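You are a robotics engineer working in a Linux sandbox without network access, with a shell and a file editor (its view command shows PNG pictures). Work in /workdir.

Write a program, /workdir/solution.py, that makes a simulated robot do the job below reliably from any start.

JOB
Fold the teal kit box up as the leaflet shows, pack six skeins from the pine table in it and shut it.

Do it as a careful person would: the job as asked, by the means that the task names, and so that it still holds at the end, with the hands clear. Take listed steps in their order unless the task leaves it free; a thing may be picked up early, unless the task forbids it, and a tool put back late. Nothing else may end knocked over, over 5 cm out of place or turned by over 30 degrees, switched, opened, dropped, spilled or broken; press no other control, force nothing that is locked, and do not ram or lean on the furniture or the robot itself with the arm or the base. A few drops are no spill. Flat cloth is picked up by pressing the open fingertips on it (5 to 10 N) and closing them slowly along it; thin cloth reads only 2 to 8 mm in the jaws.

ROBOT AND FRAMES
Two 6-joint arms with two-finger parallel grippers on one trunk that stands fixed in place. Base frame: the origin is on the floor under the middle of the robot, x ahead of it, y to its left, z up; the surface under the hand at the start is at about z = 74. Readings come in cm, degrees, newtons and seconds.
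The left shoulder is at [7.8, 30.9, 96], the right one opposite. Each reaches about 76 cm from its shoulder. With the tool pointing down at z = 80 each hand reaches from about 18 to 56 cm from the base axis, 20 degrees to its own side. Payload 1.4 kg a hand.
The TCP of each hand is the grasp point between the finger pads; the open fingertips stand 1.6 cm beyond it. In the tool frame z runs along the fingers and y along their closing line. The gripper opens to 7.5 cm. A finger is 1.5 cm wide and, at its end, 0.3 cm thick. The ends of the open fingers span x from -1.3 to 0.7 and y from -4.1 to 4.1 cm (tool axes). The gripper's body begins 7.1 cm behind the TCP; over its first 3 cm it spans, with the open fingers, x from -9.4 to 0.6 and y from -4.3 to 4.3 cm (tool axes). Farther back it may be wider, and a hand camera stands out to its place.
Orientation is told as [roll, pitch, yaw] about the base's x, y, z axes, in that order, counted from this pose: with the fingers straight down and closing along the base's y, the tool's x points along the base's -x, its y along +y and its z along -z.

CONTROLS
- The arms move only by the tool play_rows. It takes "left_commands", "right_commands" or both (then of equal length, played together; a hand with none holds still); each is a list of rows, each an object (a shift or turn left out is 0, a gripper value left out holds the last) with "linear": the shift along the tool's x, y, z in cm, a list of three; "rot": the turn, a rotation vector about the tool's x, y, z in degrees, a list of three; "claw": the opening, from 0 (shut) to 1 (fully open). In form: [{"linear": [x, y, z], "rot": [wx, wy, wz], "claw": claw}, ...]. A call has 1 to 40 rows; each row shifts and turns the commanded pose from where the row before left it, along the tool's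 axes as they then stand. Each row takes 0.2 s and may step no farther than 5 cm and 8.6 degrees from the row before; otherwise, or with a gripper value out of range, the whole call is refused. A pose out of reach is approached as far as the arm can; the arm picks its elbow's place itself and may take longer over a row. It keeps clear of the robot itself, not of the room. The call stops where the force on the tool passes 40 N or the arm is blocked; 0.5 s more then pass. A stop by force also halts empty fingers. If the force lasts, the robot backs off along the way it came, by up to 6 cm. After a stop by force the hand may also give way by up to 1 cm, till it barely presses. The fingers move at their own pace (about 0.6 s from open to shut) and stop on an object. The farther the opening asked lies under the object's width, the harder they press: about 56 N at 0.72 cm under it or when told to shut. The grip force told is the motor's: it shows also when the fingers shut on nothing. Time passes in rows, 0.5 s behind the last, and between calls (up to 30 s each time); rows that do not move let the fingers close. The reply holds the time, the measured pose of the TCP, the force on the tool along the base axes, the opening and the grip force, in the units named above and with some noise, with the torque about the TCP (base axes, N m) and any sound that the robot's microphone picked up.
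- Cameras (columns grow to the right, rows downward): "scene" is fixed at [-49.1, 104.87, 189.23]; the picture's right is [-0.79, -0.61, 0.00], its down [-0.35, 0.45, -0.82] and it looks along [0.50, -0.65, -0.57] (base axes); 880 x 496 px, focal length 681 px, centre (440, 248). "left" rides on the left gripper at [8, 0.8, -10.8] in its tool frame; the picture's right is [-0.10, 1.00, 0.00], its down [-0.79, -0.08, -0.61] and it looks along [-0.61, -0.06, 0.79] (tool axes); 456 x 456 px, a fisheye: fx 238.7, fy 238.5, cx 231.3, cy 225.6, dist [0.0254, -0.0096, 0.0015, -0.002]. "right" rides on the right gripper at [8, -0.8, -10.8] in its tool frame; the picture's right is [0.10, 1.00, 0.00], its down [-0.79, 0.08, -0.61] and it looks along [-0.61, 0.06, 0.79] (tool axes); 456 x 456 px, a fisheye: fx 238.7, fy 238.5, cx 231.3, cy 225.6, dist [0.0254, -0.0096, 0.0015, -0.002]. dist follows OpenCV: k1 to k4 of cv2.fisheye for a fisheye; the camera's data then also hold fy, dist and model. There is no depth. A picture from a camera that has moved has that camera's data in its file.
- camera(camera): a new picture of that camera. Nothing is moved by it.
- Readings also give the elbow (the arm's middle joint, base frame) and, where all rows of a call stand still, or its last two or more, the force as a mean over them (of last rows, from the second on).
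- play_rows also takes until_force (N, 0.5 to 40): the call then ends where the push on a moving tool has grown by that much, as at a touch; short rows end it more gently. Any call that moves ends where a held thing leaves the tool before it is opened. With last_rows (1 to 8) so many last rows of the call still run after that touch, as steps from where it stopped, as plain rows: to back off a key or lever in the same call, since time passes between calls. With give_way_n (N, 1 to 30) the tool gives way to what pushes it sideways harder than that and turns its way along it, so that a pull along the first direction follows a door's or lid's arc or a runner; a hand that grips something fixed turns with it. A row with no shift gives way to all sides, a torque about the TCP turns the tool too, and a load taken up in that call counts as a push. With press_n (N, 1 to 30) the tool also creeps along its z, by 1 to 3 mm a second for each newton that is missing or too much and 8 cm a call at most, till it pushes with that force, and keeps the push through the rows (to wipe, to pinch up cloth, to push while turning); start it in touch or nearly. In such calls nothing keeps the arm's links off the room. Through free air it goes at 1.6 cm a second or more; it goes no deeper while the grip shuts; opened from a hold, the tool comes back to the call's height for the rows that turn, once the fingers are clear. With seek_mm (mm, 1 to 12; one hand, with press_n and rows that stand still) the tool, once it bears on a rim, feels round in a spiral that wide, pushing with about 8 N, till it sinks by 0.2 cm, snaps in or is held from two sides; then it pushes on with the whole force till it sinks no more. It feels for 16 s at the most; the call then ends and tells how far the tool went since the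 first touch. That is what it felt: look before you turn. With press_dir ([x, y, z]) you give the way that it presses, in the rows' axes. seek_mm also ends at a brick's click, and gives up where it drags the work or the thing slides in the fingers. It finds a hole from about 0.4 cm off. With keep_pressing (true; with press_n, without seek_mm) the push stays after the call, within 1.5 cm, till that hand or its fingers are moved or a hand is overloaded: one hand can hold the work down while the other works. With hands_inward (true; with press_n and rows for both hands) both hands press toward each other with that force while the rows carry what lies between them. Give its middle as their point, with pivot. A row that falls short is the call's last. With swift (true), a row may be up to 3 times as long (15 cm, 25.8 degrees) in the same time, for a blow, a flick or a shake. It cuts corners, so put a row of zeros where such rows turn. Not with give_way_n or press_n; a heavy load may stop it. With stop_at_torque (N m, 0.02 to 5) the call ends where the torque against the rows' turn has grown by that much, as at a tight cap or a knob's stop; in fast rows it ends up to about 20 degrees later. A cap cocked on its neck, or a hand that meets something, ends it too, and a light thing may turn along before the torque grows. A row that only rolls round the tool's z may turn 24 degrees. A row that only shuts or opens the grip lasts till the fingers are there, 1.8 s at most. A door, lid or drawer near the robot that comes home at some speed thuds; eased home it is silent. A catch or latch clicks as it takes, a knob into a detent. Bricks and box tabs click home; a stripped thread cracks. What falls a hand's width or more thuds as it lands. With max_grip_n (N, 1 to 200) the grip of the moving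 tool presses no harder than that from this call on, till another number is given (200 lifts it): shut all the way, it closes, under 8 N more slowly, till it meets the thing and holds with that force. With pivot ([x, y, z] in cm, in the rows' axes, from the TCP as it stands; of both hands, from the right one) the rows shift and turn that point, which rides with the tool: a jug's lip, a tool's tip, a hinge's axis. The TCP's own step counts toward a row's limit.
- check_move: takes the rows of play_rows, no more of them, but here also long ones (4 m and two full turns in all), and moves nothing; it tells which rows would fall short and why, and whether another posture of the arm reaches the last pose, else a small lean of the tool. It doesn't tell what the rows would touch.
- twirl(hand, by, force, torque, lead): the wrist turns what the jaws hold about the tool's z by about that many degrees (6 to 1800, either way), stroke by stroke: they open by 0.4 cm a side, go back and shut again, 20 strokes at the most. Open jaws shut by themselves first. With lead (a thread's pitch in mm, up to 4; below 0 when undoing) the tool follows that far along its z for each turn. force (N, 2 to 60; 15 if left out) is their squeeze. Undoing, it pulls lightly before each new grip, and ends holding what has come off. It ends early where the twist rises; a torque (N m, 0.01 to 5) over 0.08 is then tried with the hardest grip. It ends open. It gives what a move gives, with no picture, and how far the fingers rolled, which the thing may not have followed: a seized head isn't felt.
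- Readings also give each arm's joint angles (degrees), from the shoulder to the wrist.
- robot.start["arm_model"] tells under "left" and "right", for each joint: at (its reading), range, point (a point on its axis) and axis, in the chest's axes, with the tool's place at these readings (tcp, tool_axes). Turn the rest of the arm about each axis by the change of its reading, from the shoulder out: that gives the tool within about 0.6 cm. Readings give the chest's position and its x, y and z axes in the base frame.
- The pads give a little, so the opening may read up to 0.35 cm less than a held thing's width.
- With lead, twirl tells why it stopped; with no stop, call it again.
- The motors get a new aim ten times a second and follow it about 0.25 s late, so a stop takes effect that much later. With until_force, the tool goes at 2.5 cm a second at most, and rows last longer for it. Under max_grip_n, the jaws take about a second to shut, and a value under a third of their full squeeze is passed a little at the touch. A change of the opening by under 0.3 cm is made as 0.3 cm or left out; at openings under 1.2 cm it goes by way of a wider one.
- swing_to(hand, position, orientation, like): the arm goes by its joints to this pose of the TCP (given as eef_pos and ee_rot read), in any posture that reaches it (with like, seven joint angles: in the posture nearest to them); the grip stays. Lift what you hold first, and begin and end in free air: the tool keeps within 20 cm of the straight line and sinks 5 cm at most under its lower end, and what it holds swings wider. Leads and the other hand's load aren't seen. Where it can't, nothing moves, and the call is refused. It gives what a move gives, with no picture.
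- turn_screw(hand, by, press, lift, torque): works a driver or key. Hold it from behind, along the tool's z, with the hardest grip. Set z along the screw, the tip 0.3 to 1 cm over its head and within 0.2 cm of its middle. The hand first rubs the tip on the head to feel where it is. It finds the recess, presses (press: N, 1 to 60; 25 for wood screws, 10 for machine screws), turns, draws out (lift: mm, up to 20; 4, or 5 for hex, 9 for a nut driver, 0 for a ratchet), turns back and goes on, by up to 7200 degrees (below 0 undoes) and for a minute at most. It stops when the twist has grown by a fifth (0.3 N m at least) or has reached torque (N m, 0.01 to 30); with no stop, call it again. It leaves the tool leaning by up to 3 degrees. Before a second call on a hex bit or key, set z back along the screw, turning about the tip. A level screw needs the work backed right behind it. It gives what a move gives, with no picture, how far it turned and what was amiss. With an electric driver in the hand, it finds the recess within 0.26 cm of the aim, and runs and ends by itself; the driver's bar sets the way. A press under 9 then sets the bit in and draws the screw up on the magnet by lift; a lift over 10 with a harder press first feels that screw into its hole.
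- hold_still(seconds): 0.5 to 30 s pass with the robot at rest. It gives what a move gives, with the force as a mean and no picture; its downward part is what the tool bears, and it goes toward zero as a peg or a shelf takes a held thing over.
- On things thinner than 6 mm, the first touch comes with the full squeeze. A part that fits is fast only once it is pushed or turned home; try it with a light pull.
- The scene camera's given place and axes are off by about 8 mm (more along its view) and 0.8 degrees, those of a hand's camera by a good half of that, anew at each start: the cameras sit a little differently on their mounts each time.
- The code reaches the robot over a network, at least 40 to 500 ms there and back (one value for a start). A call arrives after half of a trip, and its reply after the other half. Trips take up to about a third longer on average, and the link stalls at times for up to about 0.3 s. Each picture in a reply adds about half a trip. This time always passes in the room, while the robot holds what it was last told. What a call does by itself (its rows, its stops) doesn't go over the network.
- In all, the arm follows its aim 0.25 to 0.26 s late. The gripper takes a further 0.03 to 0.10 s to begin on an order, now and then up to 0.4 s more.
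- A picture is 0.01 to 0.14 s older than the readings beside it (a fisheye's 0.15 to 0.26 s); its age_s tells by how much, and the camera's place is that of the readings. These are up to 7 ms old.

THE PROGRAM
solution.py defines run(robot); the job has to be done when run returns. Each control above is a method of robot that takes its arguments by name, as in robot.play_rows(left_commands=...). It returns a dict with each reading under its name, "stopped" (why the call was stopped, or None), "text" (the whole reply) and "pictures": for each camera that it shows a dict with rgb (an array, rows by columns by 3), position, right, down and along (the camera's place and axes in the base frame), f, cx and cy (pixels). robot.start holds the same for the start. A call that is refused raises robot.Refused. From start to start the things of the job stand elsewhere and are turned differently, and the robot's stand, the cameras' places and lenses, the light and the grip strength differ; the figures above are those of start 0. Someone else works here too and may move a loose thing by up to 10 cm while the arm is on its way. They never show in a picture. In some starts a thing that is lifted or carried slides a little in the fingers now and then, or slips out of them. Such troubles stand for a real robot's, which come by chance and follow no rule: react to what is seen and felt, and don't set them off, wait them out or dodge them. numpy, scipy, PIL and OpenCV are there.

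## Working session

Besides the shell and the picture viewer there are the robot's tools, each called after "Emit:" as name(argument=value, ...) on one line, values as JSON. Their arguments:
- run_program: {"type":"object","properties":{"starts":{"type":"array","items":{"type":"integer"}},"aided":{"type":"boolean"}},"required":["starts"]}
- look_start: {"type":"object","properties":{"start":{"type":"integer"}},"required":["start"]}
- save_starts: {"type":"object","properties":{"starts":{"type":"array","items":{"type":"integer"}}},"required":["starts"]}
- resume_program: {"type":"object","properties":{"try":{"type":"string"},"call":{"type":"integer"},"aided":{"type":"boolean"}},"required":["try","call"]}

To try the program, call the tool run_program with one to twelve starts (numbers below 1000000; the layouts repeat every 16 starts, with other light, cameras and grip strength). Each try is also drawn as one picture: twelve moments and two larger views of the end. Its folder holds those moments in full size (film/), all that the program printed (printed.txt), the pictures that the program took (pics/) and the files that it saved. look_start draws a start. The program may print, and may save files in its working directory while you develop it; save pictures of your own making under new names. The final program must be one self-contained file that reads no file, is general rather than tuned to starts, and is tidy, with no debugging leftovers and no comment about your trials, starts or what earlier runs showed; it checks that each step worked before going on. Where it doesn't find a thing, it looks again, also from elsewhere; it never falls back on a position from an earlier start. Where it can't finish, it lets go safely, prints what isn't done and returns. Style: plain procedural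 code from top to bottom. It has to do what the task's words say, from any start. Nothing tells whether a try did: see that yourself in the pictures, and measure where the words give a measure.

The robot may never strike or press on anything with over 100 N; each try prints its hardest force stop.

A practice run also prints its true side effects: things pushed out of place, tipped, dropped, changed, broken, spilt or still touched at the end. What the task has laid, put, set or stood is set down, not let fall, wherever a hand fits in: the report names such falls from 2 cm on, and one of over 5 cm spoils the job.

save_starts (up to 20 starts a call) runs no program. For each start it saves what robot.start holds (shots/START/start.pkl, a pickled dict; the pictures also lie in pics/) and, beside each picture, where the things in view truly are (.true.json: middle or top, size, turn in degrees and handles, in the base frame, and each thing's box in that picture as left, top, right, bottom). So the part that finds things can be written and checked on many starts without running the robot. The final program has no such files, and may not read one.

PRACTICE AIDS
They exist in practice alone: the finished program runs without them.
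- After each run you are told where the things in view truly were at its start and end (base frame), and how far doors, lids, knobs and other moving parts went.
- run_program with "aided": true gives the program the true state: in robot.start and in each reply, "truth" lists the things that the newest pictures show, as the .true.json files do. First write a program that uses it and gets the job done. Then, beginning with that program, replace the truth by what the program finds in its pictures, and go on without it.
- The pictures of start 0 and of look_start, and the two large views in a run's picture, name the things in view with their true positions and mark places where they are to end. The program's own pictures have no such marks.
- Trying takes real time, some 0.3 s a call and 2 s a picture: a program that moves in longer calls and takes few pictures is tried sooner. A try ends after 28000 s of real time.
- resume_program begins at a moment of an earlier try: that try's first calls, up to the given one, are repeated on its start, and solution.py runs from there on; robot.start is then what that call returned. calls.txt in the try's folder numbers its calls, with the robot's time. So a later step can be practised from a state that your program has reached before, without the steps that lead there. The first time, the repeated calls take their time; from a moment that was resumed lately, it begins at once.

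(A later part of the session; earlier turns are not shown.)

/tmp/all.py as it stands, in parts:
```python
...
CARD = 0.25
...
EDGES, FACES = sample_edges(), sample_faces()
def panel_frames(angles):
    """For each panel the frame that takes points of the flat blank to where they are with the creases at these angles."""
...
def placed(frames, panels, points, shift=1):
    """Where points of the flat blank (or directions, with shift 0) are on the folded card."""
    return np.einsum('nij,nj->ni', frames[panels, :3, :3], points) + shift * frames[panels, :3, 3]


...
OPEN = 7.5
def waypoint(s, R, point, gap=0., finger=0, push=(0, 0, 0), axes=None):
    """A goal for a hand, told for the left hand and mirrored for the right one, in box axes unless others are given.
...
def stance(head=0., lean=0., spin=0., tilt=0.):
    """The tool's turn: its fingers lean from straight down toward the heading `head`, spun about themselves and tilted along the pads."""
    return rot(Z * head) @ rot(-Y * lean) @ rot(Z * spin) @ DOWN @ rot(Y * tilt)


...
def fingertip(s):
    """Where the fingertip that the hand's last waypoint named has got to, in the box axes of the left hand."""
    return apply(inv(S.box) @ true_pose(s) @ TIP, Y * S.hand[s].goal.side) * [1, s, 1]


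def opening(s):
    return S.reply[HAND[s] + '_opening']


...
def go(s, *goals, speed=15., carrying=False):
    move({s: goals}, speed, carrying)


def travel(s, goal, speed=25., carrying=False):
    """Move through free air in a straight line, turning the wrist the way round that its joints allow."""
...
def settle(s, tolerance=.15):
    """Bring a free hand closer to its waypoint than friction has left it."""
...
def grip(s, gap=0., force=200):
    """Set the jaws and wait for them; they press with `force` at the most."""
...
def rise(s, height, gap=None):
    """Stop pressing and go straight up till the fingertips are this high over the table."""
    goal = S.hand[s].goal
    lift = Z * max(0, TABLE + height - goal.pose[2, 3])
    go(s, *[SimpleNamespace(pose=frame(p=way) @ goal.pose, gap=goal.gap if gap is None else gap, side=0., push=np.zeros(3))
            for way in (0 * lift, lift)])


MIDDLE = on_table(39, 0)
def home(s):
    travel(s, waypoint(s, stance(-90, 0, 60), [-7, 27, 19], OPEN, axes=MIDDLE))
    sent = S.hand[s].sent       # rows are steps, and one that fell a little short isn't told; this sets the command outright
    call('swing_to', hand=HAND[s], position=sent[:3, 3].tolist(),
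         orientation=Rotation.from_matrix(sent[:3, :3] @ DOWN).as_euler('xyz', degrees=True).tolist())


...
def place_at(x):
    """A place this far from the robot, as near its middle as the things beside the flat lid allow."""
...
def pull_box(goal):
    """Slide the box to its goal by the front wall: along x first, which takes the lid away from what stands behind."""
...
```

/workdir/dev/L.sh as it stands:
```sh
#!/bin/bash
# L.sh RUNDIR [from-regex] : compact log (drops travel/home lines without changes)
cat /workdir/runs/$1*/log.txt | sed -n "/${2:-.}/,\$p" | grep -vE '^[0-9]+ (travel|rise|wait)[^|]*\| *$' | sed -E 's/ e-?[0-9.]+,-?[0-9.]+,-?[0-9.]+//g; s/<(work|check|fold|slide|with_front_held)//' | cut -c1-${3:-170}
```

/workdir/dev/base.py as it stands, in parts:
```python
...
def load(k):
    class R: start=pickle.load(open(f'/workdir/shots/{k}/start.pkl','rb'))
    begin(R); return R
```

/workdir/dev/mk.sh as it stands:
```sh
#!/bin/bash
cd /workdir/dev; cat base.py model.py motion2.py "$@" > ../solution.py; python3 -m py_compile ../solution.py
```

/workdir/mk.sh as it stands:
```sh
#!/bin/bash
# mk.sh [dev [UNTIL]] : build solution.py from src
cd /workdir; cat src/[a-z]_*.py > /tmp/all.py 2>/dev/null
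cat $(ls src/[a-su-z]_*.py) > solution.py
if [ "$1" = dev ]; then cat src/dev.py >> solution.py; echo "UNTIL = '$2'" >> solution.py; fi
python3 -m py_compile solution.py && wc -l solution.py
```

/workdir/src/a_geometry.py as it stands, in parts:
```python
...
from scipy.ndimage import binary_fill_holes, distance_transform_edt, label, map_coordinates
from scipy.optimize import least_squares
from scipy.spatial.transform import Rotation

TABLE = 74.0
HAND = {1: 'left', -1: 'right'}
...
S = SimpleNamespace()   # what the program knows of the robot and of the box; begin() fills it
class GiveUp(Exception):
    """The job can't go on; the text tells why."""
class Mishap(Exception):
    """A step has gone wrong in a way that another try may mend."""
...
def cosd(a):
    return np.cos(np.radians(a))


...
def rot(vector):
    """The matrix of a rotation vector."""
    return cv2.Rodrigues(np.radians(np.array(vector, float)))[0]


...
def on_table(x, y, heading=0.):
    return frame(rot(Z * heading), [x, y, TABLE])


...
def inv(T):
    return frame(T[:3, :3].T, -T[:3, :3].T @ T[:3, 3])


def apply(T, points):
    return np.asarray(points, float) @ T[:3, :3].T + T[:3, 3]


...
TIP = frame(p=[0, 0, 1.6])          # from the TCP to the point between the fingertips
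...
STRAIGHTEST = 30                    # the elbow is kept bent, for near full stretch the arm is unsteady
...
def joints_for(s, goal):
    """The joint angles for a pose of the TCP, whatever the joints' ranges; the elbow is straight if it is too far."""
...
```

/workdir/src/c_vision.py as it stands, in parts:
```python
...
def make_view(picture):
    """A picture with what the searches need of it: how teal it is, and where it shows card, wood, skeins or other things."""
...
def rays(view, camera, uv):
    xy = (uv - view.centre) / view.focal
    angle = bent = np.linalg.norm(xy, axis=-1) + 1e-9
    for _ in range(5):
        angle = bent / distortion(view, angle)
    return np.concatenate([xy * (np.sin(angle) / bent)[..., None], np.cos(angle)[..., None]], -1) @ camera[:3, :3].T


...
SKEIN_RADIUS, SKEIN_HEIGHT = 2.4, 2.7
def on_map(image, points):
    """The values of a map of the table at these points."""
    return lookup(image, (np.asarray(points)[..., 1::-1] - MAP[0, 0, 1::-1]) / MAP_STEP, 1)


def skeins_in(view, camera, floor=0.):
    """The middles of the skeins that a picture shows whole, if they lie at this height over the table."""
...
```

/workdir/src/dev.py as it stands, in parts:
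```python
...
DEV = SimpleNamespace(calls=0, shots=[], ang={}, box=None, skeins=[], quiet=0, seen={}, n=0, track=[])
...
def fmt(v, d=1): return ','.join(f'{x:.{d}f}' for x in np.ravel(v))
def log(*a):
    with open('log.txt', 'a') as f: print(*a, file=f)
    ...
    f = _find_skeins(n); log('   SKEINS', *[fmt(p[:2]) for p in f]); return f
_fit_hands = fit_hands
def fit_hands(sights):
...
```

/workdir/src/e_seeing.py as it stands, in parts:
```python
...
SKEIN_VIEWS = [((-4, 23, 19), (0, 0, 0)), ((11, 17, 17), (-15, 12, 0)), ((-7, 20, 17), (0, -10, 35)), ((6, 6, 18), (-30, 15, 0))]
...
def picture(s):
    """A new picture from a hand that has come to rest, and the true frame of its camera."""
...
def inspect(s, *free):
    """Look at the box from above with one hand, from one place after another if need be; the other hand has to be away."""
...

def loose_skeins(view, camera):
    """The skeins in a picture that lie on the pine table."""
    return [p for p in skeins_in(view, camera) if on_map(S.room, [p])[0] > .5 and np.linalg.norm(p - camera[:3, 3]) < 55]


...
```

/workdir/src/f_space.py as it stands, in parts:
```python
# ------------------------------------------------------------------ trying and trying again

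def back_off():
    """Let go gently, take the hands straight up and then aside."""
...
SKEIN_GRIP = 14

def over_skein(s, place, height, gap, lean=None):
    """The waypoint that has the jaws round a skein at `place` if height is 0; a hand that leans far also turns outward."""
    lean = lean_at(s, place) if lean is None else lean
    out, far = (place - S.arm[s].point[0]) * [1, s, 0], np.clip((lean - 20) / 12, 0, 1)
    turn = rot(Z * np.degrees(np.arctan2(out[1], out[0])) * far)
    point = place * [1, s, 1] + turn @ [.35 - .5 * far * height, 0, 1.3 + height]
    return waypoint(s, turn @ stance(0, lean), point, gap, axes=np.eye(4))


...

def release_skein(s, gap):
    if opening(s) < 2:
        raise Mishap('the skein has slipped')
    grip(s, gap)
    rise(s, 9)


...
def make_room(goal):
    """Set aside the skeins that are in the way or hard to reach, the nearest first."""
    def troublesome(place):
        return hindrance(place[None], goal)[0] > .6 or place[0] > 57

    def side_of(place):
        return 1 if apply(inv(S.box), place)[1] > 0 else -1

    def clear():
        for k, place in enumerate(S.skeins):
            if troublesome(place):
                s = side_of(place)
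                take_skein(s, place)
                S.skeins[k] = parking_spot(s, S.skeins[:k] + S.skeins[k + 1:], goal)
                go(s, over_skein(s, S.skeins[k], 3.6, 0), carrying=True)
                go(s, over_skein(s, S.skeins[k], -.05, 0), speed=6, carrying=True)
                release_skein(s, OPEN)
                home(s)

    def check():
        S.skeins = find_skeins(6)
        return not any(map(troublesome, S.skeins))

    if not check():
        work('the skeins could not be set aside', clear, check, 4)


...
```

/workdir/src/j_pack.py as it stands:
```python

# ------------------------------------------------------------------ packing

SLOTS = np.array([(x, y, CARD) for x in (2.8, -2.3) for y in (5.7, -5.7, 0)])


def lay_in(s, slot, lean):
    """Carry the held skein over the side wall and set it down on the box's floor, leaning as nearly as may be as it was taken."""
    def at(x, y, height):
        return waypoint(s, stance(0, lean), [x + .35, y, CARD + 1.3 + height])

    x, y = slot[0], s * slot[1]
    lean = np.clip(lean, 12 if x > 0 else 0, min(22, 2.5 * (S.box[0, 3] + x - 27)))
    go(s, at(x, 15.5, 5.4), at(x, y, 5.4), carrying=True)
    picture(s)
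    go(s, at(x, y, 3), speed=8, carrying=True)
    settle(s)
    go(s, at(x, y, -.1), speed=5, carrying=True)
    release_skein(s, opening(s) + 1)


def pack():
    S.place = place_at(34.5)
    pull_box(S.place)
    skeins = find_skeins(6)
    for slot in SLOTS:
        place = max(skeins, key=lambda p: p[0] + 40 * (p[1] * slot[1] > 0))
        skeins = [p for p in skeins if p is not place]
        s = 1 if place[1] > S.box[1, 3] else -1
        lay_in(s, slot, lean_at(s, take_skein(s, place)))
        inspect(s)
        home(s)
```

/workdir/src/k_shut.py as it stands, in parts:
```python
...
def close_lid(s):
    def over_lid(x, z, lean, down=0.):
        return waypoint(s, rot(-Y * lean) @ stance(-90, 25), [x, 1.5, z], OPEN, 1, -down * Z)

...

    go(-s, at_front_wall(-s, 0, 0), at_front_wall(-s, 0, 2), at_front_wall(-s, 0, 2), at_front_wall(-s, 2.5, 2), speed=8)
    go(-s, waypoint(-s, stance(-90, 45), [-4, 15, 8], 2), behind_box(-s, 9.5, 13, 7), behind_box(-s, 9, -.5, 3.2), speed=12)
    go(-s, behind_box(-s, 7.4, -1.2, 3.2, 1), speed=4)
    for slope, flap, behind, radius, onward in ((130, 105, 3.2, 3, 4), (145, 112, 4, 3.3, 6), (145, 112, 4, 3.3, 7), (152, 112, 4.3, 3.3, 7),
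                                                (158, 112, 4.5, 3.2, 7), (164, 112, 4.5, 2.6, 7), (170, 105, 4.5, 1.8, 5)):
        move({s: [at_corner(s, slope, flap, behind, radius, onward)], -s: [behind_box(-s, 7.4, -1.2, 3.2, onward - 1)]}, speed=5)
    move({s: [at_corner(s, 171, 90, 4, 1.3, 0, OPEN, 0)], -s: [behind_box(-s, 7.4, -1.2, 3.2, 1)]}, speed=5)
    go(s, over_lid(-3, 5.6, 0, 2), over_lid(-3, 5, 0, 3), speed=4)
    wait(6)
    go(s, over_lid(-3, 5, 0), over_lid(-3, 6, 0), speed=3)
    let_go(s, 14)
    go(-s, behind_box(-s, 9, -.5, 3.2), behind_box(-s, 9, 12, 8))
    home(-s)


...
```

View /workdir/tmp/v.png

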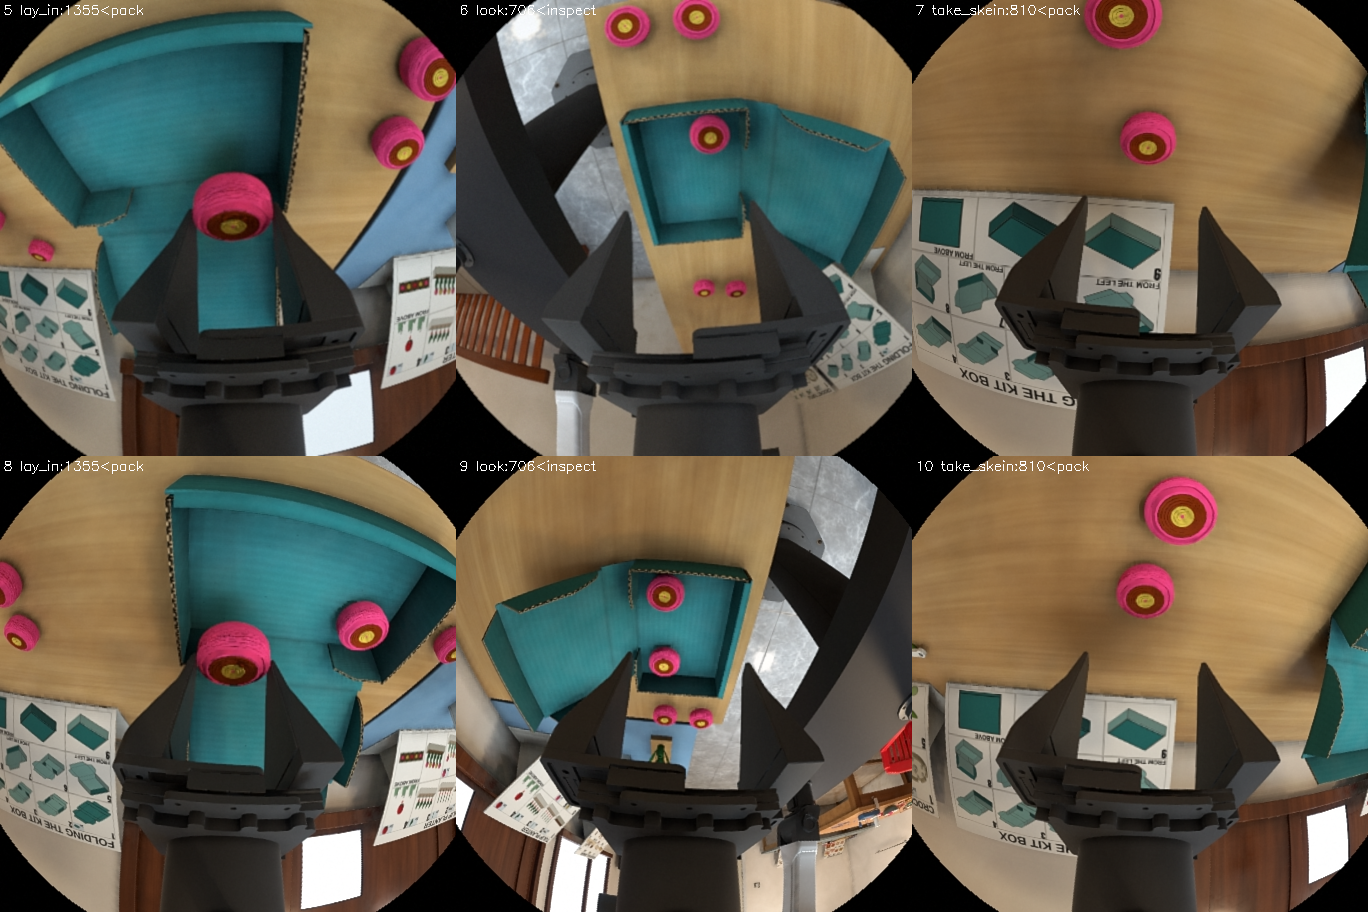

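```bash
cd /workdir
python3 - <<'E'
p='src/f_space.py'; t=open(p).read()
a=t.index('def over_skein'); b=t.index('def release_skein')
t=t[:a]+'''def over_skein(s, place, height, gap, lean=None, turn=0.):
    """The waypoint that has the jaws round a skein at `place` if height is 0; a hand that leans far also turns outward."""
    lean = lean_at(s, place) if lean is None else lean
    out, far = (place - S.arm[s].point[0]) * [1, s, 0], np.clip((lean - 20) / 12, 0, 1)
    R = rot(Z * (turn + np.degrees(np.arctan2(out[1], out[0])) * far))
    return waypoint(s, R @ stance(0, lean), place * [1, s, 1] + R @ [.35 - .5 * far * height, 0, 1.3 + height], gap, axes=np.eye(4))


def lean_at(s, place):
    """Near the robot the hand stands upright, to keep its camera off the robot's body; far out it leans as much as it must."""
    lean = np.clip(2.5 * (place[0] - 27), -6, 20)
    while lean < 48 and joints_for(s, over_skein(s, place, 0, 0, lean).pose @ inv(TIP))[2] < STRAIGHTEST + 14:
        lean += 2
    return lean


def best_grasp(s, place, others):
    """The gap, lean and turn with which the fingers best keep clear of the card and of the other skeins."""
    def drawback(grasp):
        pose = over_skein(s, place, 0, *grasp).pose
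        fingers = apply(pose, [(x, side * y, -up) for up in np.arange(0, 6, .5) for x in np.linspace(.7, -.7 - .9 * up, 6)
                               for y in np.linspace(SKEIN_RADIUS, grasp[0] / 2 + .3 + .28 * up, 4) for side in (1, -1)])
        clear = [np.maximum(np.linalg.norm((fingers - p)[:, :2], axis=1) - SKEIN_RADIUS, fingers[:, 2] - p[2] - SKEIN_HEIGHT).min() for p in others]
        clear.append(card.query(fingers)[0].min() - .3)
        q = joints_for(s, pose @ inv(TIP)) - S.hand[s].offset
        return max(0, .6 - min(clear)) + .002 * abs(grasp[2]) + .1 * (OPEN - grasp[0]) + .05 * np.abs(q - np.clip(q, *S.arm[s].range.T)).sum()

    frames, lean = panel_frames(S.angles), lean_at(s, place)
    card = KDTree(apply(S.box, np.concatenate([placed(frames, part.panel, part.point) for part in (EDGES, FACES)])))
    return min([(gap, lean * cosd(turn), turn) for gap in (OPEN, 6.6, 5.8) for turn in range(-90, 91, 15)], key=drawback)


def grasp_skein(s, place, others):
    """Grasp a skein and lift it over the others; gives the hand's lean."""
    gap, lean, turn = best_grasp(s, place, others)
    travel(s, over_skein(s, place, 7, gap, lean, turn))
    go(s, over_skein(s, place, 3, gap, lean, turn), speed=8)
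    settle(s, .3)
    go(s, over_skein(s, place, 0, gap, lean, turn), speed=8)
    grip(s, 0, SKEIN_GRIP)
    if opening(s) < 2:
        raise Mishap('no skein in the jaws')
    go(s, over_skein(s, place, 3.3, 0, lean, turn), speed=10, carrying=True)
    return lean


def take_skein(s, place):
    """Look from close by at the skein that was seen at this place on the table, and pick it up."""
    travel(s, over_skein(s, place, 7, OPEN))
    seen = sorted(loose_skeins(*picture(s)), key=lambda p: np.linalg.norm(p - place))
    if not seen or np.linalg.norm(seen[0] - place) > 2.5:
        raise Mishap('the skein is not where it was')
    return grasp_skein(s, seen[0], seen[1:] + [p for p in S.skeins if np.linalg.norm(p - place) > 3])


'''+t[b:]
t=t.replace("""        S.skeins = find_skeins(6)
        return not any(map(troublesome, S.skeins))""","""        S.skeins = find_skeins(6)
        return not any(map(troublesome, S.skeins))""")
open(p,'w').write(t)

p='src/a_geometry.py'; t=open(p).read()
t=t.replace("from scipy.optimize import least_squares\n","from scipy.optimize import least_squares, linear_sum_assignment\nfrom scipy.spatial import KDTree\n")
open(p,'w').write(t)

p='src/e_seeing.py'; t=open(p).read()
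a=t.index('def loose_skeins'); b=t.index('# ------------------------------------------------------------------ trying') if '# ------------------------------------------------------------------ trying' in t else len(t)
t=t[:a]+'''def in_box(point):
    """Whether a point in box axes is over the box's floor."""
    return np.all(np.abs(point[:2]) < [6.9, 9.65])


def loose_skeins(view, camera):
    """The skeins in a picture that lie on the pine table."""
    return [p for p in skeins_in(view, camera)
            if on_map(S.room, [p])[0] > .5 and np.linalg.norm(p - camera[:3, 3]) < 55 and not in_box(apply(inv(S.box), p))]


def find_skeins(count):
    """The places of the skeins on the pine table, the nearest to the robot first; it looks on till it has seen `count`."""
    found = []
    for point, turn in SKEIN_VIEWS * 2:
        for s in HAND:
            travel(s, waypoint(s, stance(*turn), point, OPEN, axes=MIDDLE))
            found += [p for p in loose_skeins(*picture(s)) if all(np.linalg.norm(p - known) > 3.5 for known in found)]
            home(s)
        if len(found) >= count:
            break
    return sorted(found, key=lambda p: p[0])


def packed_skeins(s):
    """Look into the box from two places; gives the middle of each skein's underside, in box axes."""
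    inspect(s)
    eyes, tops = [], []
    for y in (6, -3):
        travel(s, waypoint(s, stance(), [4.5, y, 16], OPEN))
        view, camera = picture(s)
        eye = inv(S.box) @ camera
        ways = rays(view, eye, cores_in(view))
        eyes.append(eye[:3, 3])
        tops.append(eye[:3, 3] + ways * (CARD + SKEIN_HEIGHT - eye[2, 3]) / ways[:, 2:])
    home(s)
    found = []
    for first in tops[0]:
        second = min(tops[1], key=lambda p: np.linalg.norm(p - first), default=first)
        shares = np.linalg.lstsq(np.column_stack([first - eyes[0], eyes[1] - second]), eyes[1] - eyes[0], rcond=None)[0]
        found.append(eyes[0] + shares[0] * (first - eyes[0]) if np.linalg.norm(first - second) < 2 else first)
    return [top - Z * SKEIN_HEIGHT for top in found if in_box(top)]

'''+t[b:]
open(p,'w').write(t)

p='src/c_vision.py'; t=open(p).read()
t=t.rstrip('\n')+'''


def cores_in(view):
    """The pixels of the yellow cores in the skeins' tops."""
    count, parts, stats, middles = cv2.connectedComponentsWithStats(np.uint8(binary_fill_holes(view.red) & ~view.red))
    return middles[[k for k in range(1, count) if stats[k, cv2.CC_STAT_AREA] > 40 and view.wood[parts == k].mean() > .5]]
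'''
open(p,'w').write(t)

open('src/j_pack.py','w').write('''

# ------------------------------------------------------------------ packing

SLOTS = np.array([(x, y, CARD) for x in (2.8, -2.3) for y in (5.7, -5.7, 0)])


def free_spot(slot, others):
    """The best spot near a slot for a skein and the fingers beside it, and how far it is clear of the other skeins."""
    spots = np.array([slot + (x, y, 0) for x in np.linspace(-.8, .8, 9) for y in np.linspace(-1, 1, 11) if abs(slot[1] + y) < 5.8])
    clear = np.full(len(spots), .3)
    for p in others:
        for side, least in ((0, 2 * SKEIN_RADIUS), (2.6, 2.6), (-2.6, 2.6)):
            clear = np.minimum(clear, np.linalg.norm((spots + side * Y - p)[:, :2], axis=1) - least)
    best = np.argmax(clear - .2 * np.linalg.norm(spots - slot, axis=1))
    return spots[best], clear[best]


def next_move(inside):
    """Which skein in the box has to be laid anew, or None if one is to be fetched, and the spot where it goes; None if all lie well."""
    slots = linear_sum_assignment(np.linalg.norm(np.reshape(inside, (-1, 1, 3)) - SLOTS, axis=2) ** 2)[1]
    if any(p[2] > 1.2 for p in inside):
        k = np.argmax([p[2] for p in inside])
    elif len(inside) >= 6:
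        return None
    else:
        spot, clear = free_spot(SLOTS[min(set(range(6)) - set(slots))], inside)
        if clear > -.15:
            return None, spot
        k = np.argmax([np.linalg.norm(p - SLOTS[slot]) * (np.linalg.norm(p - spot) < 6) for p, slot in zip(inside, slots)])
    return k, free_spot(SLOTS[slots[k]], inside[:k] + inside[k + 1:])[0]


def lay_in(s, spot, lean):
    """Carry the held skein over the side wall and set it down on the box's floor, leaning as nearly as may be as it was taken."""
    def at(x, y, height):
        return waypoint(s, stance(0, lean), [x + .35, y, CARD + 1.3 + height])

    x, y = spot[0], s * spot[1]
    lean = np.clip(lean, 12 if x > 0 else 0, min(22, 2.5 * (S.box[0, 3] + x - 27)))
    if fingertip(s)[1] > 15.5:
        go(s, at(x, 15.5, 5.3), carrying=True)
    else:
        rise(s, 6.9)
    go(s, at(x, y, 5.3), carrying=True)
    go(s, at(x, y, 3), speed=8, carrying=True)
    settle(s)
    go(s, at(x, y, -.1), speed=5, carrying=True)
    release_skein(s, opening(s) + 1)


def pack():
    S.place, s = place_at(34.5), 1
    for _ in range(16):
        try:
            pull_box(S.place)
            inside = packed_skeins(s)
            plan = next_move(inside)
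            if plan is None:
                return
            k, spot = plan
            if k is None:
                S.skeins = find_skeins(6 - len(inside))
                if not S.skeins:
                    continue
                place = max(S.skeins, key=lambda p: p[0] + 40 * ((p[1] - S.box[1, 3]) * spot[1] > 0))
                s = 1 if place[1] > S.box[1, 3] else -1
                lean = take_skein(s, place)
            else:
                s = 1 if inside[k][1] > 0 else -1
                lean = grasp_skein(s, apply(S.box, inside[k]), apply(S.box, np.delete(inside, k, 0)))
            lay_in(s, spot, lean)
            rise(s, 14)
        except Mishap:
            back_off()
    raise GiveUp('six skeins could not be laid in the box')
''')
p='src/dev.py'; t=open(p).read()
t=t.replace("_fit_hands = fit_hands","""_packed = packed_skeins
def packed_skeins(s):
    f = _packed(s); log('   INSIDE', *[fmt(p) for p in f], 'true', *[fmt(np.r_[apply(inv(on_table(DEV.box[0], DEV.box[1], DEV.box[3])), p[:3]) - Z * 1.35, p[3]]) for p in DEV.skeins if DEV.box and in_box(apply(inv(S.box), p[:3]))]); return f
_best = best_grasp
def best_grasp(s, place, others):
    g = _best(s, place, others); log('   GRASP', fmt(place), fmt(g)); return g
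_fit_hands = fit_hands""",1)
open(p,'w').write(t)
E
grep -n "find_skeins" src/*.py; ./mk.sh dev
cat > tmp/c1.py <<'E'
exec(open('/workdir/dev/base.py').read())
for run in sorted(glob.glob('/workdir/runs/06[0-7]*')):
    try: shots=pickle.load(open(run+'/shots.pkl','rb'))
    except: continue
    out=[]
    for d in shots[-12:]:
        v=make_view(d['pic']); c=cores_in(v); w=rays(v,d['camera'],c); e=d['camera'][:3,3]
        P=e+w*(TABLE+2.7-e[2])/w[:,2:]
        out.append([round(float(min([np.linalg.norm(p[:2]-t[:2]) for t in np.array(d['skeins']).reshape(-1,4)],default=-1)),1) for p in P])
    print(run[-12:],out)
E
python3 tmp/c1.py
```

```text
src/dev.py:82:_find_skeins = find_skeins
src/dev.py:83:def find_skeins(n):
src/dev.py:84:    f = _find_skeins(n); log('   SKEINS', *[fmt(p[:2]) for p in f]); return f
src/e_seeing.py:130:def find_skeins(count):
src/f_space.py:156:        S.skeins = find_skeins(6)
src/j_pack.py:63:                S.skeins = find_skeins(6 - len(inside))
1694 solution.py
s/060_start0 [[2.8], [4.6, 1.7, 0.6], [3.6, 1.7, 0.8], [3.3, 3.9, 3.1], [2.2], [1.1], [2.0, 2.2, 2.8, 2.5, 2.9], [0.3, 0.4], [0.2, 0.3, 0.4], [0.2, 0.4], [0.1], [7.1]]
s/060_start3 [[0.7], [0.4], [0.3, 0.3, 0.4], [0.2, 0.2, 0.2], [0.4], [], [0.3, 0.2], [], [0.3, 0.3], [], [0.3, 0.4], []]
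s/061_start0 [[0.2], [0.3], [0.3, 0.2, 0.3], [0.2, 0.3, 0.3], [0.3, 0.3], [], [0.3, 0.4, 0.5, 0.4], [], [0.2, 0.3, 0.4, 0.2, 0.3], [], [0.3, 0.4, 0.4, 0.5, 0.4], []]
s/061_start3 [[0.1, 0.2], [0.9], [0.3, 0.3, 0.4], [0.2, 0.1, 0.2], [0.5, 0.4, 0.4], [], [0.4, 0.4, 0.5], [], [0.4, 0.4, 0.5], [], [0.4, 0.4, 0.5], []]
s/062_start0 [[], [], [], [0.2, 0.3], [0.2], [], [0.2, 0.3], [], [0.4], [0.2], [], []]
s/062_start3 [[0.2, 0.2], [], [], [], [], [], [], [], [], [], [0.4], [0.3]]
s/063_start0 [[0.3, 0.3], [0.2], [0.1, 0.3], [], [0.3, 0.3], []]
s/064_start0 [[0.3, 0.4, 0.5], [], [], [], []]
s/065_start0 [[], [0.1], [], [], [], []]
s/066_start0 [[], [0.1, 0.1, 0.1], [], [0.1, 0.1, 0.1], [], [], [], [], [], [], [], []]
s/067_start0 [[], [0.1, 0.1, 0.1], [0.2, 0.2, 0.3], [0.2, 0.3, 0.3], [0.2, 0.1], [0.2, 0.2, 8.7], [0.1, 0.1, 0.1], [0.3, 0.4], [0.4, 0.4, 7.3], [0.1, 0.1], [0.3, 0.3]]
```

```bash
cd /workdir; python3 - <<'E'
p='src/j_pack.py'; t=open(p).read()
t=t.replace("                    continue\n","                    raise GiveUp(f'only {len(inside)} skeins were found')\n")
open(p,'w').write(t)
p='src/f_space.py'; t=open(p).read()
t=t.replace("clear, check, 4)","clear, check, 6)")
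open(p,'w').write(t)
E
./mk.sh dev
```

```text
1694 solution.py
```

Emit:
resume_program(try="066_start0", call=500, aided=true)

```text
start 0: the program ran to its end; ended at 1527 s after 290 calls; force stops 0; side effects: none; picture: runs/068_start0/film.png
truly, at the start (base frame, cm): teal kit box middle [45.6, -8.0, 74.1], turned -67.0 degrees; skein middle [35.0, -28.5, 75.3], turned -88.0 degrees; teal kit box inside top [45.8, -8.0, 74.3], turned -67.0 degrees; skein middle [45.0, 17.9, 75.3], turned 171.0 degrees; skein middle [42.3, -30.1, 75.3], turned -27.0 degrees; skein middle [53.2, 16.0, 75.3], turned -110.0 degrees; skein middle [52.6, -27.5, 75.3], turned 31.0 degrees; skein middle [67.1, 16.0, 75.3], turned -102.0 degrees; leaf pair middle [37.5, 42.2, 79.5], turned 0.0 degrees; leaf pair middle [37.5, 47.4, 79.5], turned 0.0 degrees; leaf pair middle [37.5, 37.0, 79.5], turned 0.0 degrees; leaf pair middle [37.5, 52.6, 79.5], turned 0.0 degrees; leaf stand middle [37.5, 42.2, 75.5], turned -90.0 degrees; leaf pair middle [37.5, 31.8, 79.5], turned 0.0 degrees; white planter middle [49.5, 54.5, 76.7], turned -90.0 degrees; long flipper middle [34.2, -68.0, 74.9], turned -94.0 degrees
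truly, at the end (base frame, cm): leaf pair middle [37.5, 31.8, 79.5], turned 0.0 degrees; leaf pair middle [37.5, 37.0, 79.5], turned 0.0 degrees; leaf pair middle [37.5, 42.2, 79.5], turned 0.0 degrees; teal kit box right lid wing middle [32.6, -9.1, 77.2], turned to 93.7 degrees (shut 90.0, open 0.0); teal kit box left lid wing middle [32.4, 9.0, 77.2], turned to 94.9 degrees (shut 90.0, open 0.0); teal kit box right side middle [32.2, -9.7, 76.5], turned to 89.3 degrees (shut 90.0, open 0.0); teal kit box left side middle [32.0, 9.6, 76.5], turned to 90.4 degrees (shut 90.0, open 0.0); leaf stand middle [37.5, 42.2, 75.5], turned -90.0 degrees; leaf pair middle [37.5, 47.4, 79.5], turned 0.0 degrees; teal kit box lid middle [32.8, 0.0, 79.0], turned to 91.7 degrees (shut 90.0, open 0.0); leaf pair middle [37.5, 52.6, 79.5], turned 0.0 degrees; teal kit box wall top middle [25.5, -0.1, 78.9], turned to 79.7 degrees (shut 90.0, open 0.0); teal kit box lid flap middle [26.3, -0.1, 77.2], turned to 87.8 degrees (shut 90.0, open 0.0); teal kit box inner wall middle [25.9, -0.1, 76.7], turned to 99.3 degrees (shut 90.0, open 0.0); teal kit box front wall middle [25.2, -0.1, 76.5], turned to 89.5 degrees (shut 90.0, open 0.0); teal kit box back wall middle [39.1, 0.1, 76.5], turned to 87.2 degrees (shut 90.0, open 0.0)
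truly, parts that move: teal kit box right lid wing turns from 90 (shut) to 0 (open) degrees: 93.9 at the start, 93.7 to 93.9 on the way, 93.7 at the end; teal kit box left side turns from 90 (shut) to 0 (open) degrees: 90.7 at the start, 90.4 to 90.7 on the way, 90.4 at the end; teal kit box right side turns from 90 (shut) to 0 (open) degrees: 89.5 at the start, 89 to 89.5 on the way, 89.3 at the end; teal kit box left lid wing turns from 90 (shut) to 0 (open) degrees: 95 at the start, 94.9 to 95 on the way, 94.9 at the end; teal kit box wall top turns from 90 (shut) to 0 (open) degrees: 80 at the start, 79.7 to 80 on the way, 79.7 at the end; teal kit box inner wall turns from 90 (shut) to 0 (open) degrees: 99 at the start, 99 to 100.6 on the way, 99.3 at the end; teal kit box front wall turns from 90 (shut) to 0 (open) degrees: 89.5 at the start, 89.5 to 90 on the way, 89.5 at the end; teal kit box left back ear turns from 90 (shut) to 0 (open) degrees: 89.1 at the start, 89 to 90 on the way, 89.4 at the end
```

```bash
cd /workdir; dev/L.sh 068 . 220 | grep -vE "settle|grasp_skein:|lay_in:|release_skein"
```

```text
resumed /workdir/runs/066_start0/state_fold_flap.pkl
   LOOK#0 L confirm_place:952<take_front True 30.7,-0.1,-1.8 true 30.9,-0.1,74.1,-2.0,0.0 fit 85/0.76/0.00/0.14
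503 take_front:1221 L -6.67,7.31,3.07 F0,-1,-2 o4.0 | 
504 take_front:1222 L -6.83,7.27,2.93 F0,-0,-1 o1.2 | box 30.8,-0.1,74.1,-2.0,0.0 
505 grip:592<take_front:1223 L -6.84,7.26,2.93 F0,-1,-1 o0.9 | box 30.8,-0.1,74.2,-2.0,0.0 inner=100
506 slide:1243 L -3.17,7.03,2.90 F0,1,1 o0.9 | box 34.9,-0.1,74.2,1.0,0.0 
507 release_front:1234 L -6.20,6.89,10.17 F-0,0,1 o3.5 | box 34.9,-0.1,74.1,1.0,0.0 inner=99
   LOOK#1 L inspect:734 True 34.8,-0.1,1.6 true 34.9,-0.1,74.1,1.0,0.0 fit 182/0.84/0.00/0.13
   LOOK#2 L inspect:734<packed_skeins True 34.8,-0.1,1.6 true 34.9,-0.1,74.1,1.0,0.0 fit 187/0.85/0.00/0.13
   LIMIT L 40,56,35,86,90,43 0.0,5.5
   INSIDE true
   SKEINS 29.6,20.2 35.0,-28.7 36.8,20.1 42.2,-30.4 43.1,20.1 52.5,-27.7
   GRASP 43.5,20.0,74.0 7.5,20.0,0.0
   LOOK#8 L inspect:734<packed_skeins True 34.6,0.3,0.9 true 34.8,0.3,74.1,0.0,0.0 fit 185/0.84/0.00/0.13
   LIMIT L 40,56,36,86,90,42 0.0,5.1
   INSIDE 3.0,5.8,0.0 true 2.8,5.8,0.2,0.0
   SKEINS 29.6,20.2 34.9,-28.7 36.8,20.1 42.2,-30.3 52.5,-27.7
   GRASP 52.5,-27.7,74.0 7.5,20.0,0.0
   LOOK#14 R inspect:734<packed_skeins True 34.6,-0.0,-0.1 true 34.8,0.1,74.1,0.0,0.0 fit 181/0.83/0.01/0.14
   INSIDE 2.9,-5.5,-0.1 2.9,6.2,-0.1 true 2.8,5.9,0.2,0.0 2.8,-5.7,0.2,0.0
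   SKEINS 29.7,20.2 35.0,-28.7 36.8,20.1 42.2,-30.4
   GRASP 42.3,-30.3,74.0 7.5,20.0,0.0
   BACKOFF Mishap('no skein in the jaws')
   LOOK#20 R inspect:734<packed_skeins True 34.6,-0.0,-0.2 true 34.8,0.1,74.1,0.0,0.0 fit 180/0.84/0.01/0.14
   INSIDE 3.0,-5.5,0.0 3.0,6.1,-0.0 true 2.8,5.9,0.2,0.0 2.8,-5.7,0.2,0.0
   SKEINS 29.7,20.2 34.9,-28.7 36.8,20.1 39.1,-37.0
   GRASP 39.2,-37.0,74.0 7.5,20.0,0.0
   LOOK#26 R inspect:734<packed_skeins True 34.6,0.0,-0.1 true 34.8,0.1,74.1,1.0,0.0 fit 179/0.84/0.01/0.14
   LIMIT R 40,56,35,86,89,46 0.0,3.1
   INSIDE 2.9,-6.1,0.2 2.7,-0.2,0.1 2.8,6.0,0.2 true 2.9,5.9,0.2,0.0 2.7,-6.3,0.2,0.0 2.5,-0.4,0.2,0.0
   SKEINS 29.7,20.2 35.0,-28.7 36.8,20.0
   GRASP 37.1,20.0,74.0 7.5,20.0,0.0
   LOOK#32 L inspect:734<packed_skeins True 34.6,0.1,0.8 true 34.8,0.1,74.1,0.0,0.0 fit 181/0.85/0.01/0.13
   LIMIT L 40,56,36,86,90,42 0.0,5.2
   INSIDE -2.3,5.8,-0.0 3.0,5.9,0.0 2.7,-0.4,-0.1 2.8,-6.4,-0.1 true -2.6,5.7,0.2,0.0 2.8,5.9,0.2,0.0 2.8,-6.2,0.2,0.0 2.5,-0.3,0.2,0.0
   SKEINS 29.6,20.2 35.0,-28.7
   GRASP 35.1,-28.7,74.0 7.5,20.0,0.0
   LOOK#38 R inspect:734<packed_skeins True 34.5,-0.1,0.0 true 34.7,-0.1,74.1,1.0,0.0 fit 153/0.75/0.02/0.14
   INSIDE -2.3,-5.8,-0.1 -2.4,5.9,-0.1 3.0,-6.1,-0.0 2.7,-0.2,-0.0 2.9,6.1,0.0 true -2.5,5.7,0.2,0.0 2.9,6.0,0.2,0.0 2.8,-6.2,0.2,0.0 2.6,-0.3,0.2,0.0 -2.5,-5.9,0.2,0.0
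   SKEINS 29.6,20.2
   GRASP 29.7,20.2,74.0 7.5,6.8,0.0
   LOOK#44 L inspect:734<packed_skeins True 34.6,-0.1,1.4 true 34.7,-0.1,74.1,1.0,0.0 fit 172/0.84/0.02/0.13
   LIMIT L 40,56,35,86,90,43 0.0,5.3
   INSIDE -2.4,5.9,-0.1 -2.4,0.0,-0.2 -2.5,-6.0,-0.3 3.0,5.9,-0.2 2.7,-0.4,-0.2 2.8,-6.5,-0.4 true -2.5,0.0,0.2,0.0 -2.5,5.9,0.2,0.0 2.9,6.0,0.2,0.0 2.8,-6.2,0.2,0.0 2.6,-0.3,0.2,0.0 -2.5,-5.9,0.2,0.0
MARK pack call 754 time 1456.5 | sL=91 feL=90 beL=89 sR=90 beR=89 feR=89 back=42 front=90 rim=80 inner=99 wL=95 wR=94 flap=54
   LOOK#47 R confirm_place:952<take_front True 34.5,-0.3,0.6 true 34.7,-0.1,74.1,1.0,0.0 fit 98/0.68/0.04/0.12
757 take_front:1221<hold_front R -6.46,7.16,2.97 F0,-1,-2 o4.0 | 
758 take_front:1222<hold_front R -6.61,7.17,2.78 F0,-0,-0 o1.2 | 
759 grip:592<take_front:1223 R -6.63,7.18,2.77 F0,-0,-0 o0.9 | box 34.8,0.0,74.2,1.0,0.0 sR=89 inner=100
760 hold_front:1230<close_lid R -6.61,7.26,2.74 F-0,-1,-4 o0.9 | box 34.8,0.0,74.1,1.0,0.0 
761 travel:573<close_lid:1491 L 17.96,1.66,21.00 F-0,-0,1 o7.3 | box 34.8,-0.1,74.1,1.0,0.0 
762 close_lid:1492 L 21.43,1.61,10.36 F0,-0,-0 o7.3 | 
763 close_lid:1493 L 2.86,1.82,15.33 F-2,-0,1 o7.3 | box 34.6,0.0,74.2,2.0,1.0 lid=21 back=91
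764 close_lid:1495 L 1.99,1.68,16.10 F-1,-1,-1 o3.0 | box 34.6,0.0,74.1,2.0,0.0 flap=55 lid=24
765 close_lid:1496 L 2.41,1.68,14.81 F0,-0,-5 o3.7 | flap=77 lid=25
766 close_lid:1497 L 2.50,1.63,14.01 F1,0,-3 o3.7 | flap=89 lid=27
767 close_lid:1499 R -6.26,7.04,5.74 F0,-1,-3 o2.0 | inner=99
768 close_lid:1500 R 8.99,-0.55,3.12 F-0,1,1 o0.0 | back=90 beR=90 beL=90
769 close_lid:1501 R 7.24,-1.02,2.84 F-1,-0,0 o0.0 | 
770 close_lid:1504 L 0.13,1.73,11.89 F2,1,-3 o4.0 R 7.01,-1.05,3.10 F-3,-0,0 o0.0 | box 34.5,0.1,74.1,2.0,0.0 flap=93 lid=46
771 close_lid:1504 L -0.85,1.89,9.28 F4,1,-2 o4.4 R 6.80,-1.07,3.23 F-4,-0,1 o0.0 | box 34.4,0.2,74.1,1.0,0.0 flap=104 lid=63
772 close_lid:1504 L -0.87,2.01,9.27 F5,1,-2 o4.4 R 6.54,-1.03,3.30 F-5,-0,0 o0.0 | box 34.1,0.2,74.1,-1.0,0.0 flap=108
773 close_lid:1504 L -0.85,2.18,8.37 F5,0,-2 o4.7 R 6.49,-1.02,3.32 F-4,-1,0 o0.0 | box 34.0,0.3,74.1,-1.0,0.0 flap=114 lid=70
774 close_lid:1504 L -0.99,2.23,7.41 F5,1,-0 o4.7 R 6.49,-1.05,3.31 F-5,-0,1 o0.0 | box 34.0,0.4,74.1,-2.0,0.0 flap=115 lid=76
775 close_lid:1504 L -1.09,2.16,6.71 F6,-0,-2 o4.7 R 6.51,-1.05,3.31 F-5,-0,1 o0.0 | back=89 lid=80
776 close_lid:1504 L -0.74,2.03,6.80 F4,-1,-4 o4.7 R 6.90,-1.05,3.32 F-3,-0,1 o0.0 | box 34.2,0.3,74.1,-1.0,0.0 back=86 lid=81
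777 close_lid:1505 L -0.73,1.39,7.00 F-1,-1,-2 o7.5 R 6.73,-1.13,3.41 F0,-0,0 o0.0 | box 33.3,-0.2,74.1,0.0,0.0 flap=92 lid=78
778 close_lid:1506 L -2.58,1.69,4.95 F-2,0,-1 o7.5 | box 32.1,0.0,74.1,1.0,0.0 back=90 flap=89 lid=91
780 close_lid:1508 L -2.83,1.61,5.95 F-1,1,3 o7.5 | back=87 flap=88
784 close_lid:1510 R 8.68,12.01,7.83 F-0,1,1 o0.0 | 
   LOOK#48 L inspect:734ed True 32.3,-0.1,0.7 true 32.1,0.0,74.1,1.0,0.0 lid=89.7(91.7) fit 134/0.81/0.03/0.13
MARK shut call 790 time 1527.0 | sL=91 feL=90 beL=90 sR=89 beR=90 feR=89 back=87 front=90 rim=80 inner=99 wL=95 lid=91 wR=94 flap=88
FINISHED
```

View /workdir/runs/068_start0/film.png

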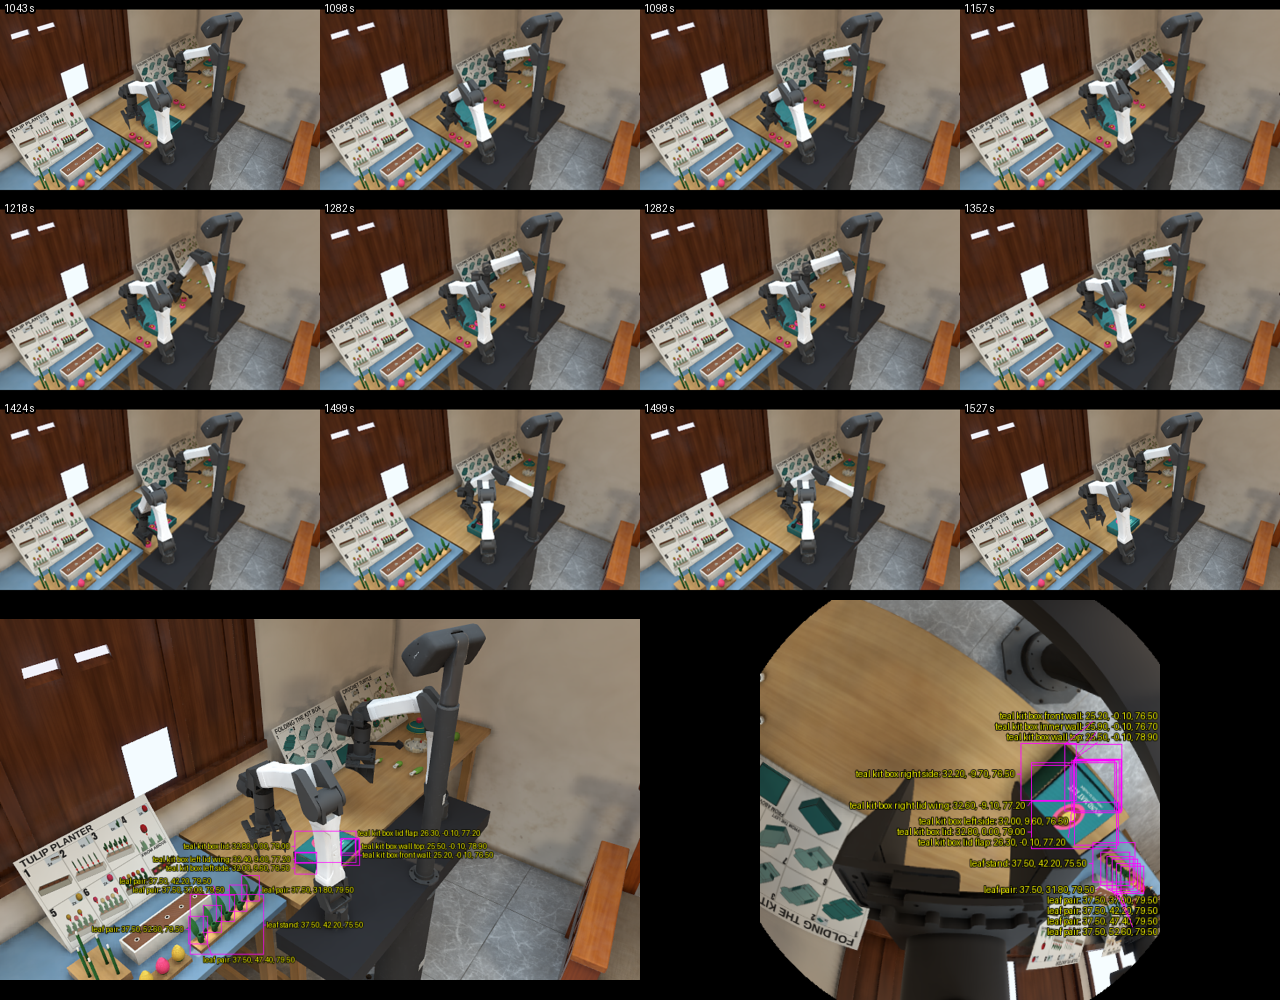

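```bash
cd /workdir; python3 - <<'E'
p='src/k_shut.py'; t=open(p).read()
t=t.replace("over_lid(-3, 5.6, 0, 2), over_lid(-3, 5, 0, 3)","over_lid(-1, 5.6, 0, 2), over_lid(-1, 5, 0, 3.5)").replace("over_lid(-3, 5, 0), over_lid(-3, 6, 0)","over_lid(-1, 5, 0), over_lid(-1, 6, 0)")
open(p,'w').write(t)
E
./mk.sh dev
```

```text
1694 solution.py
```

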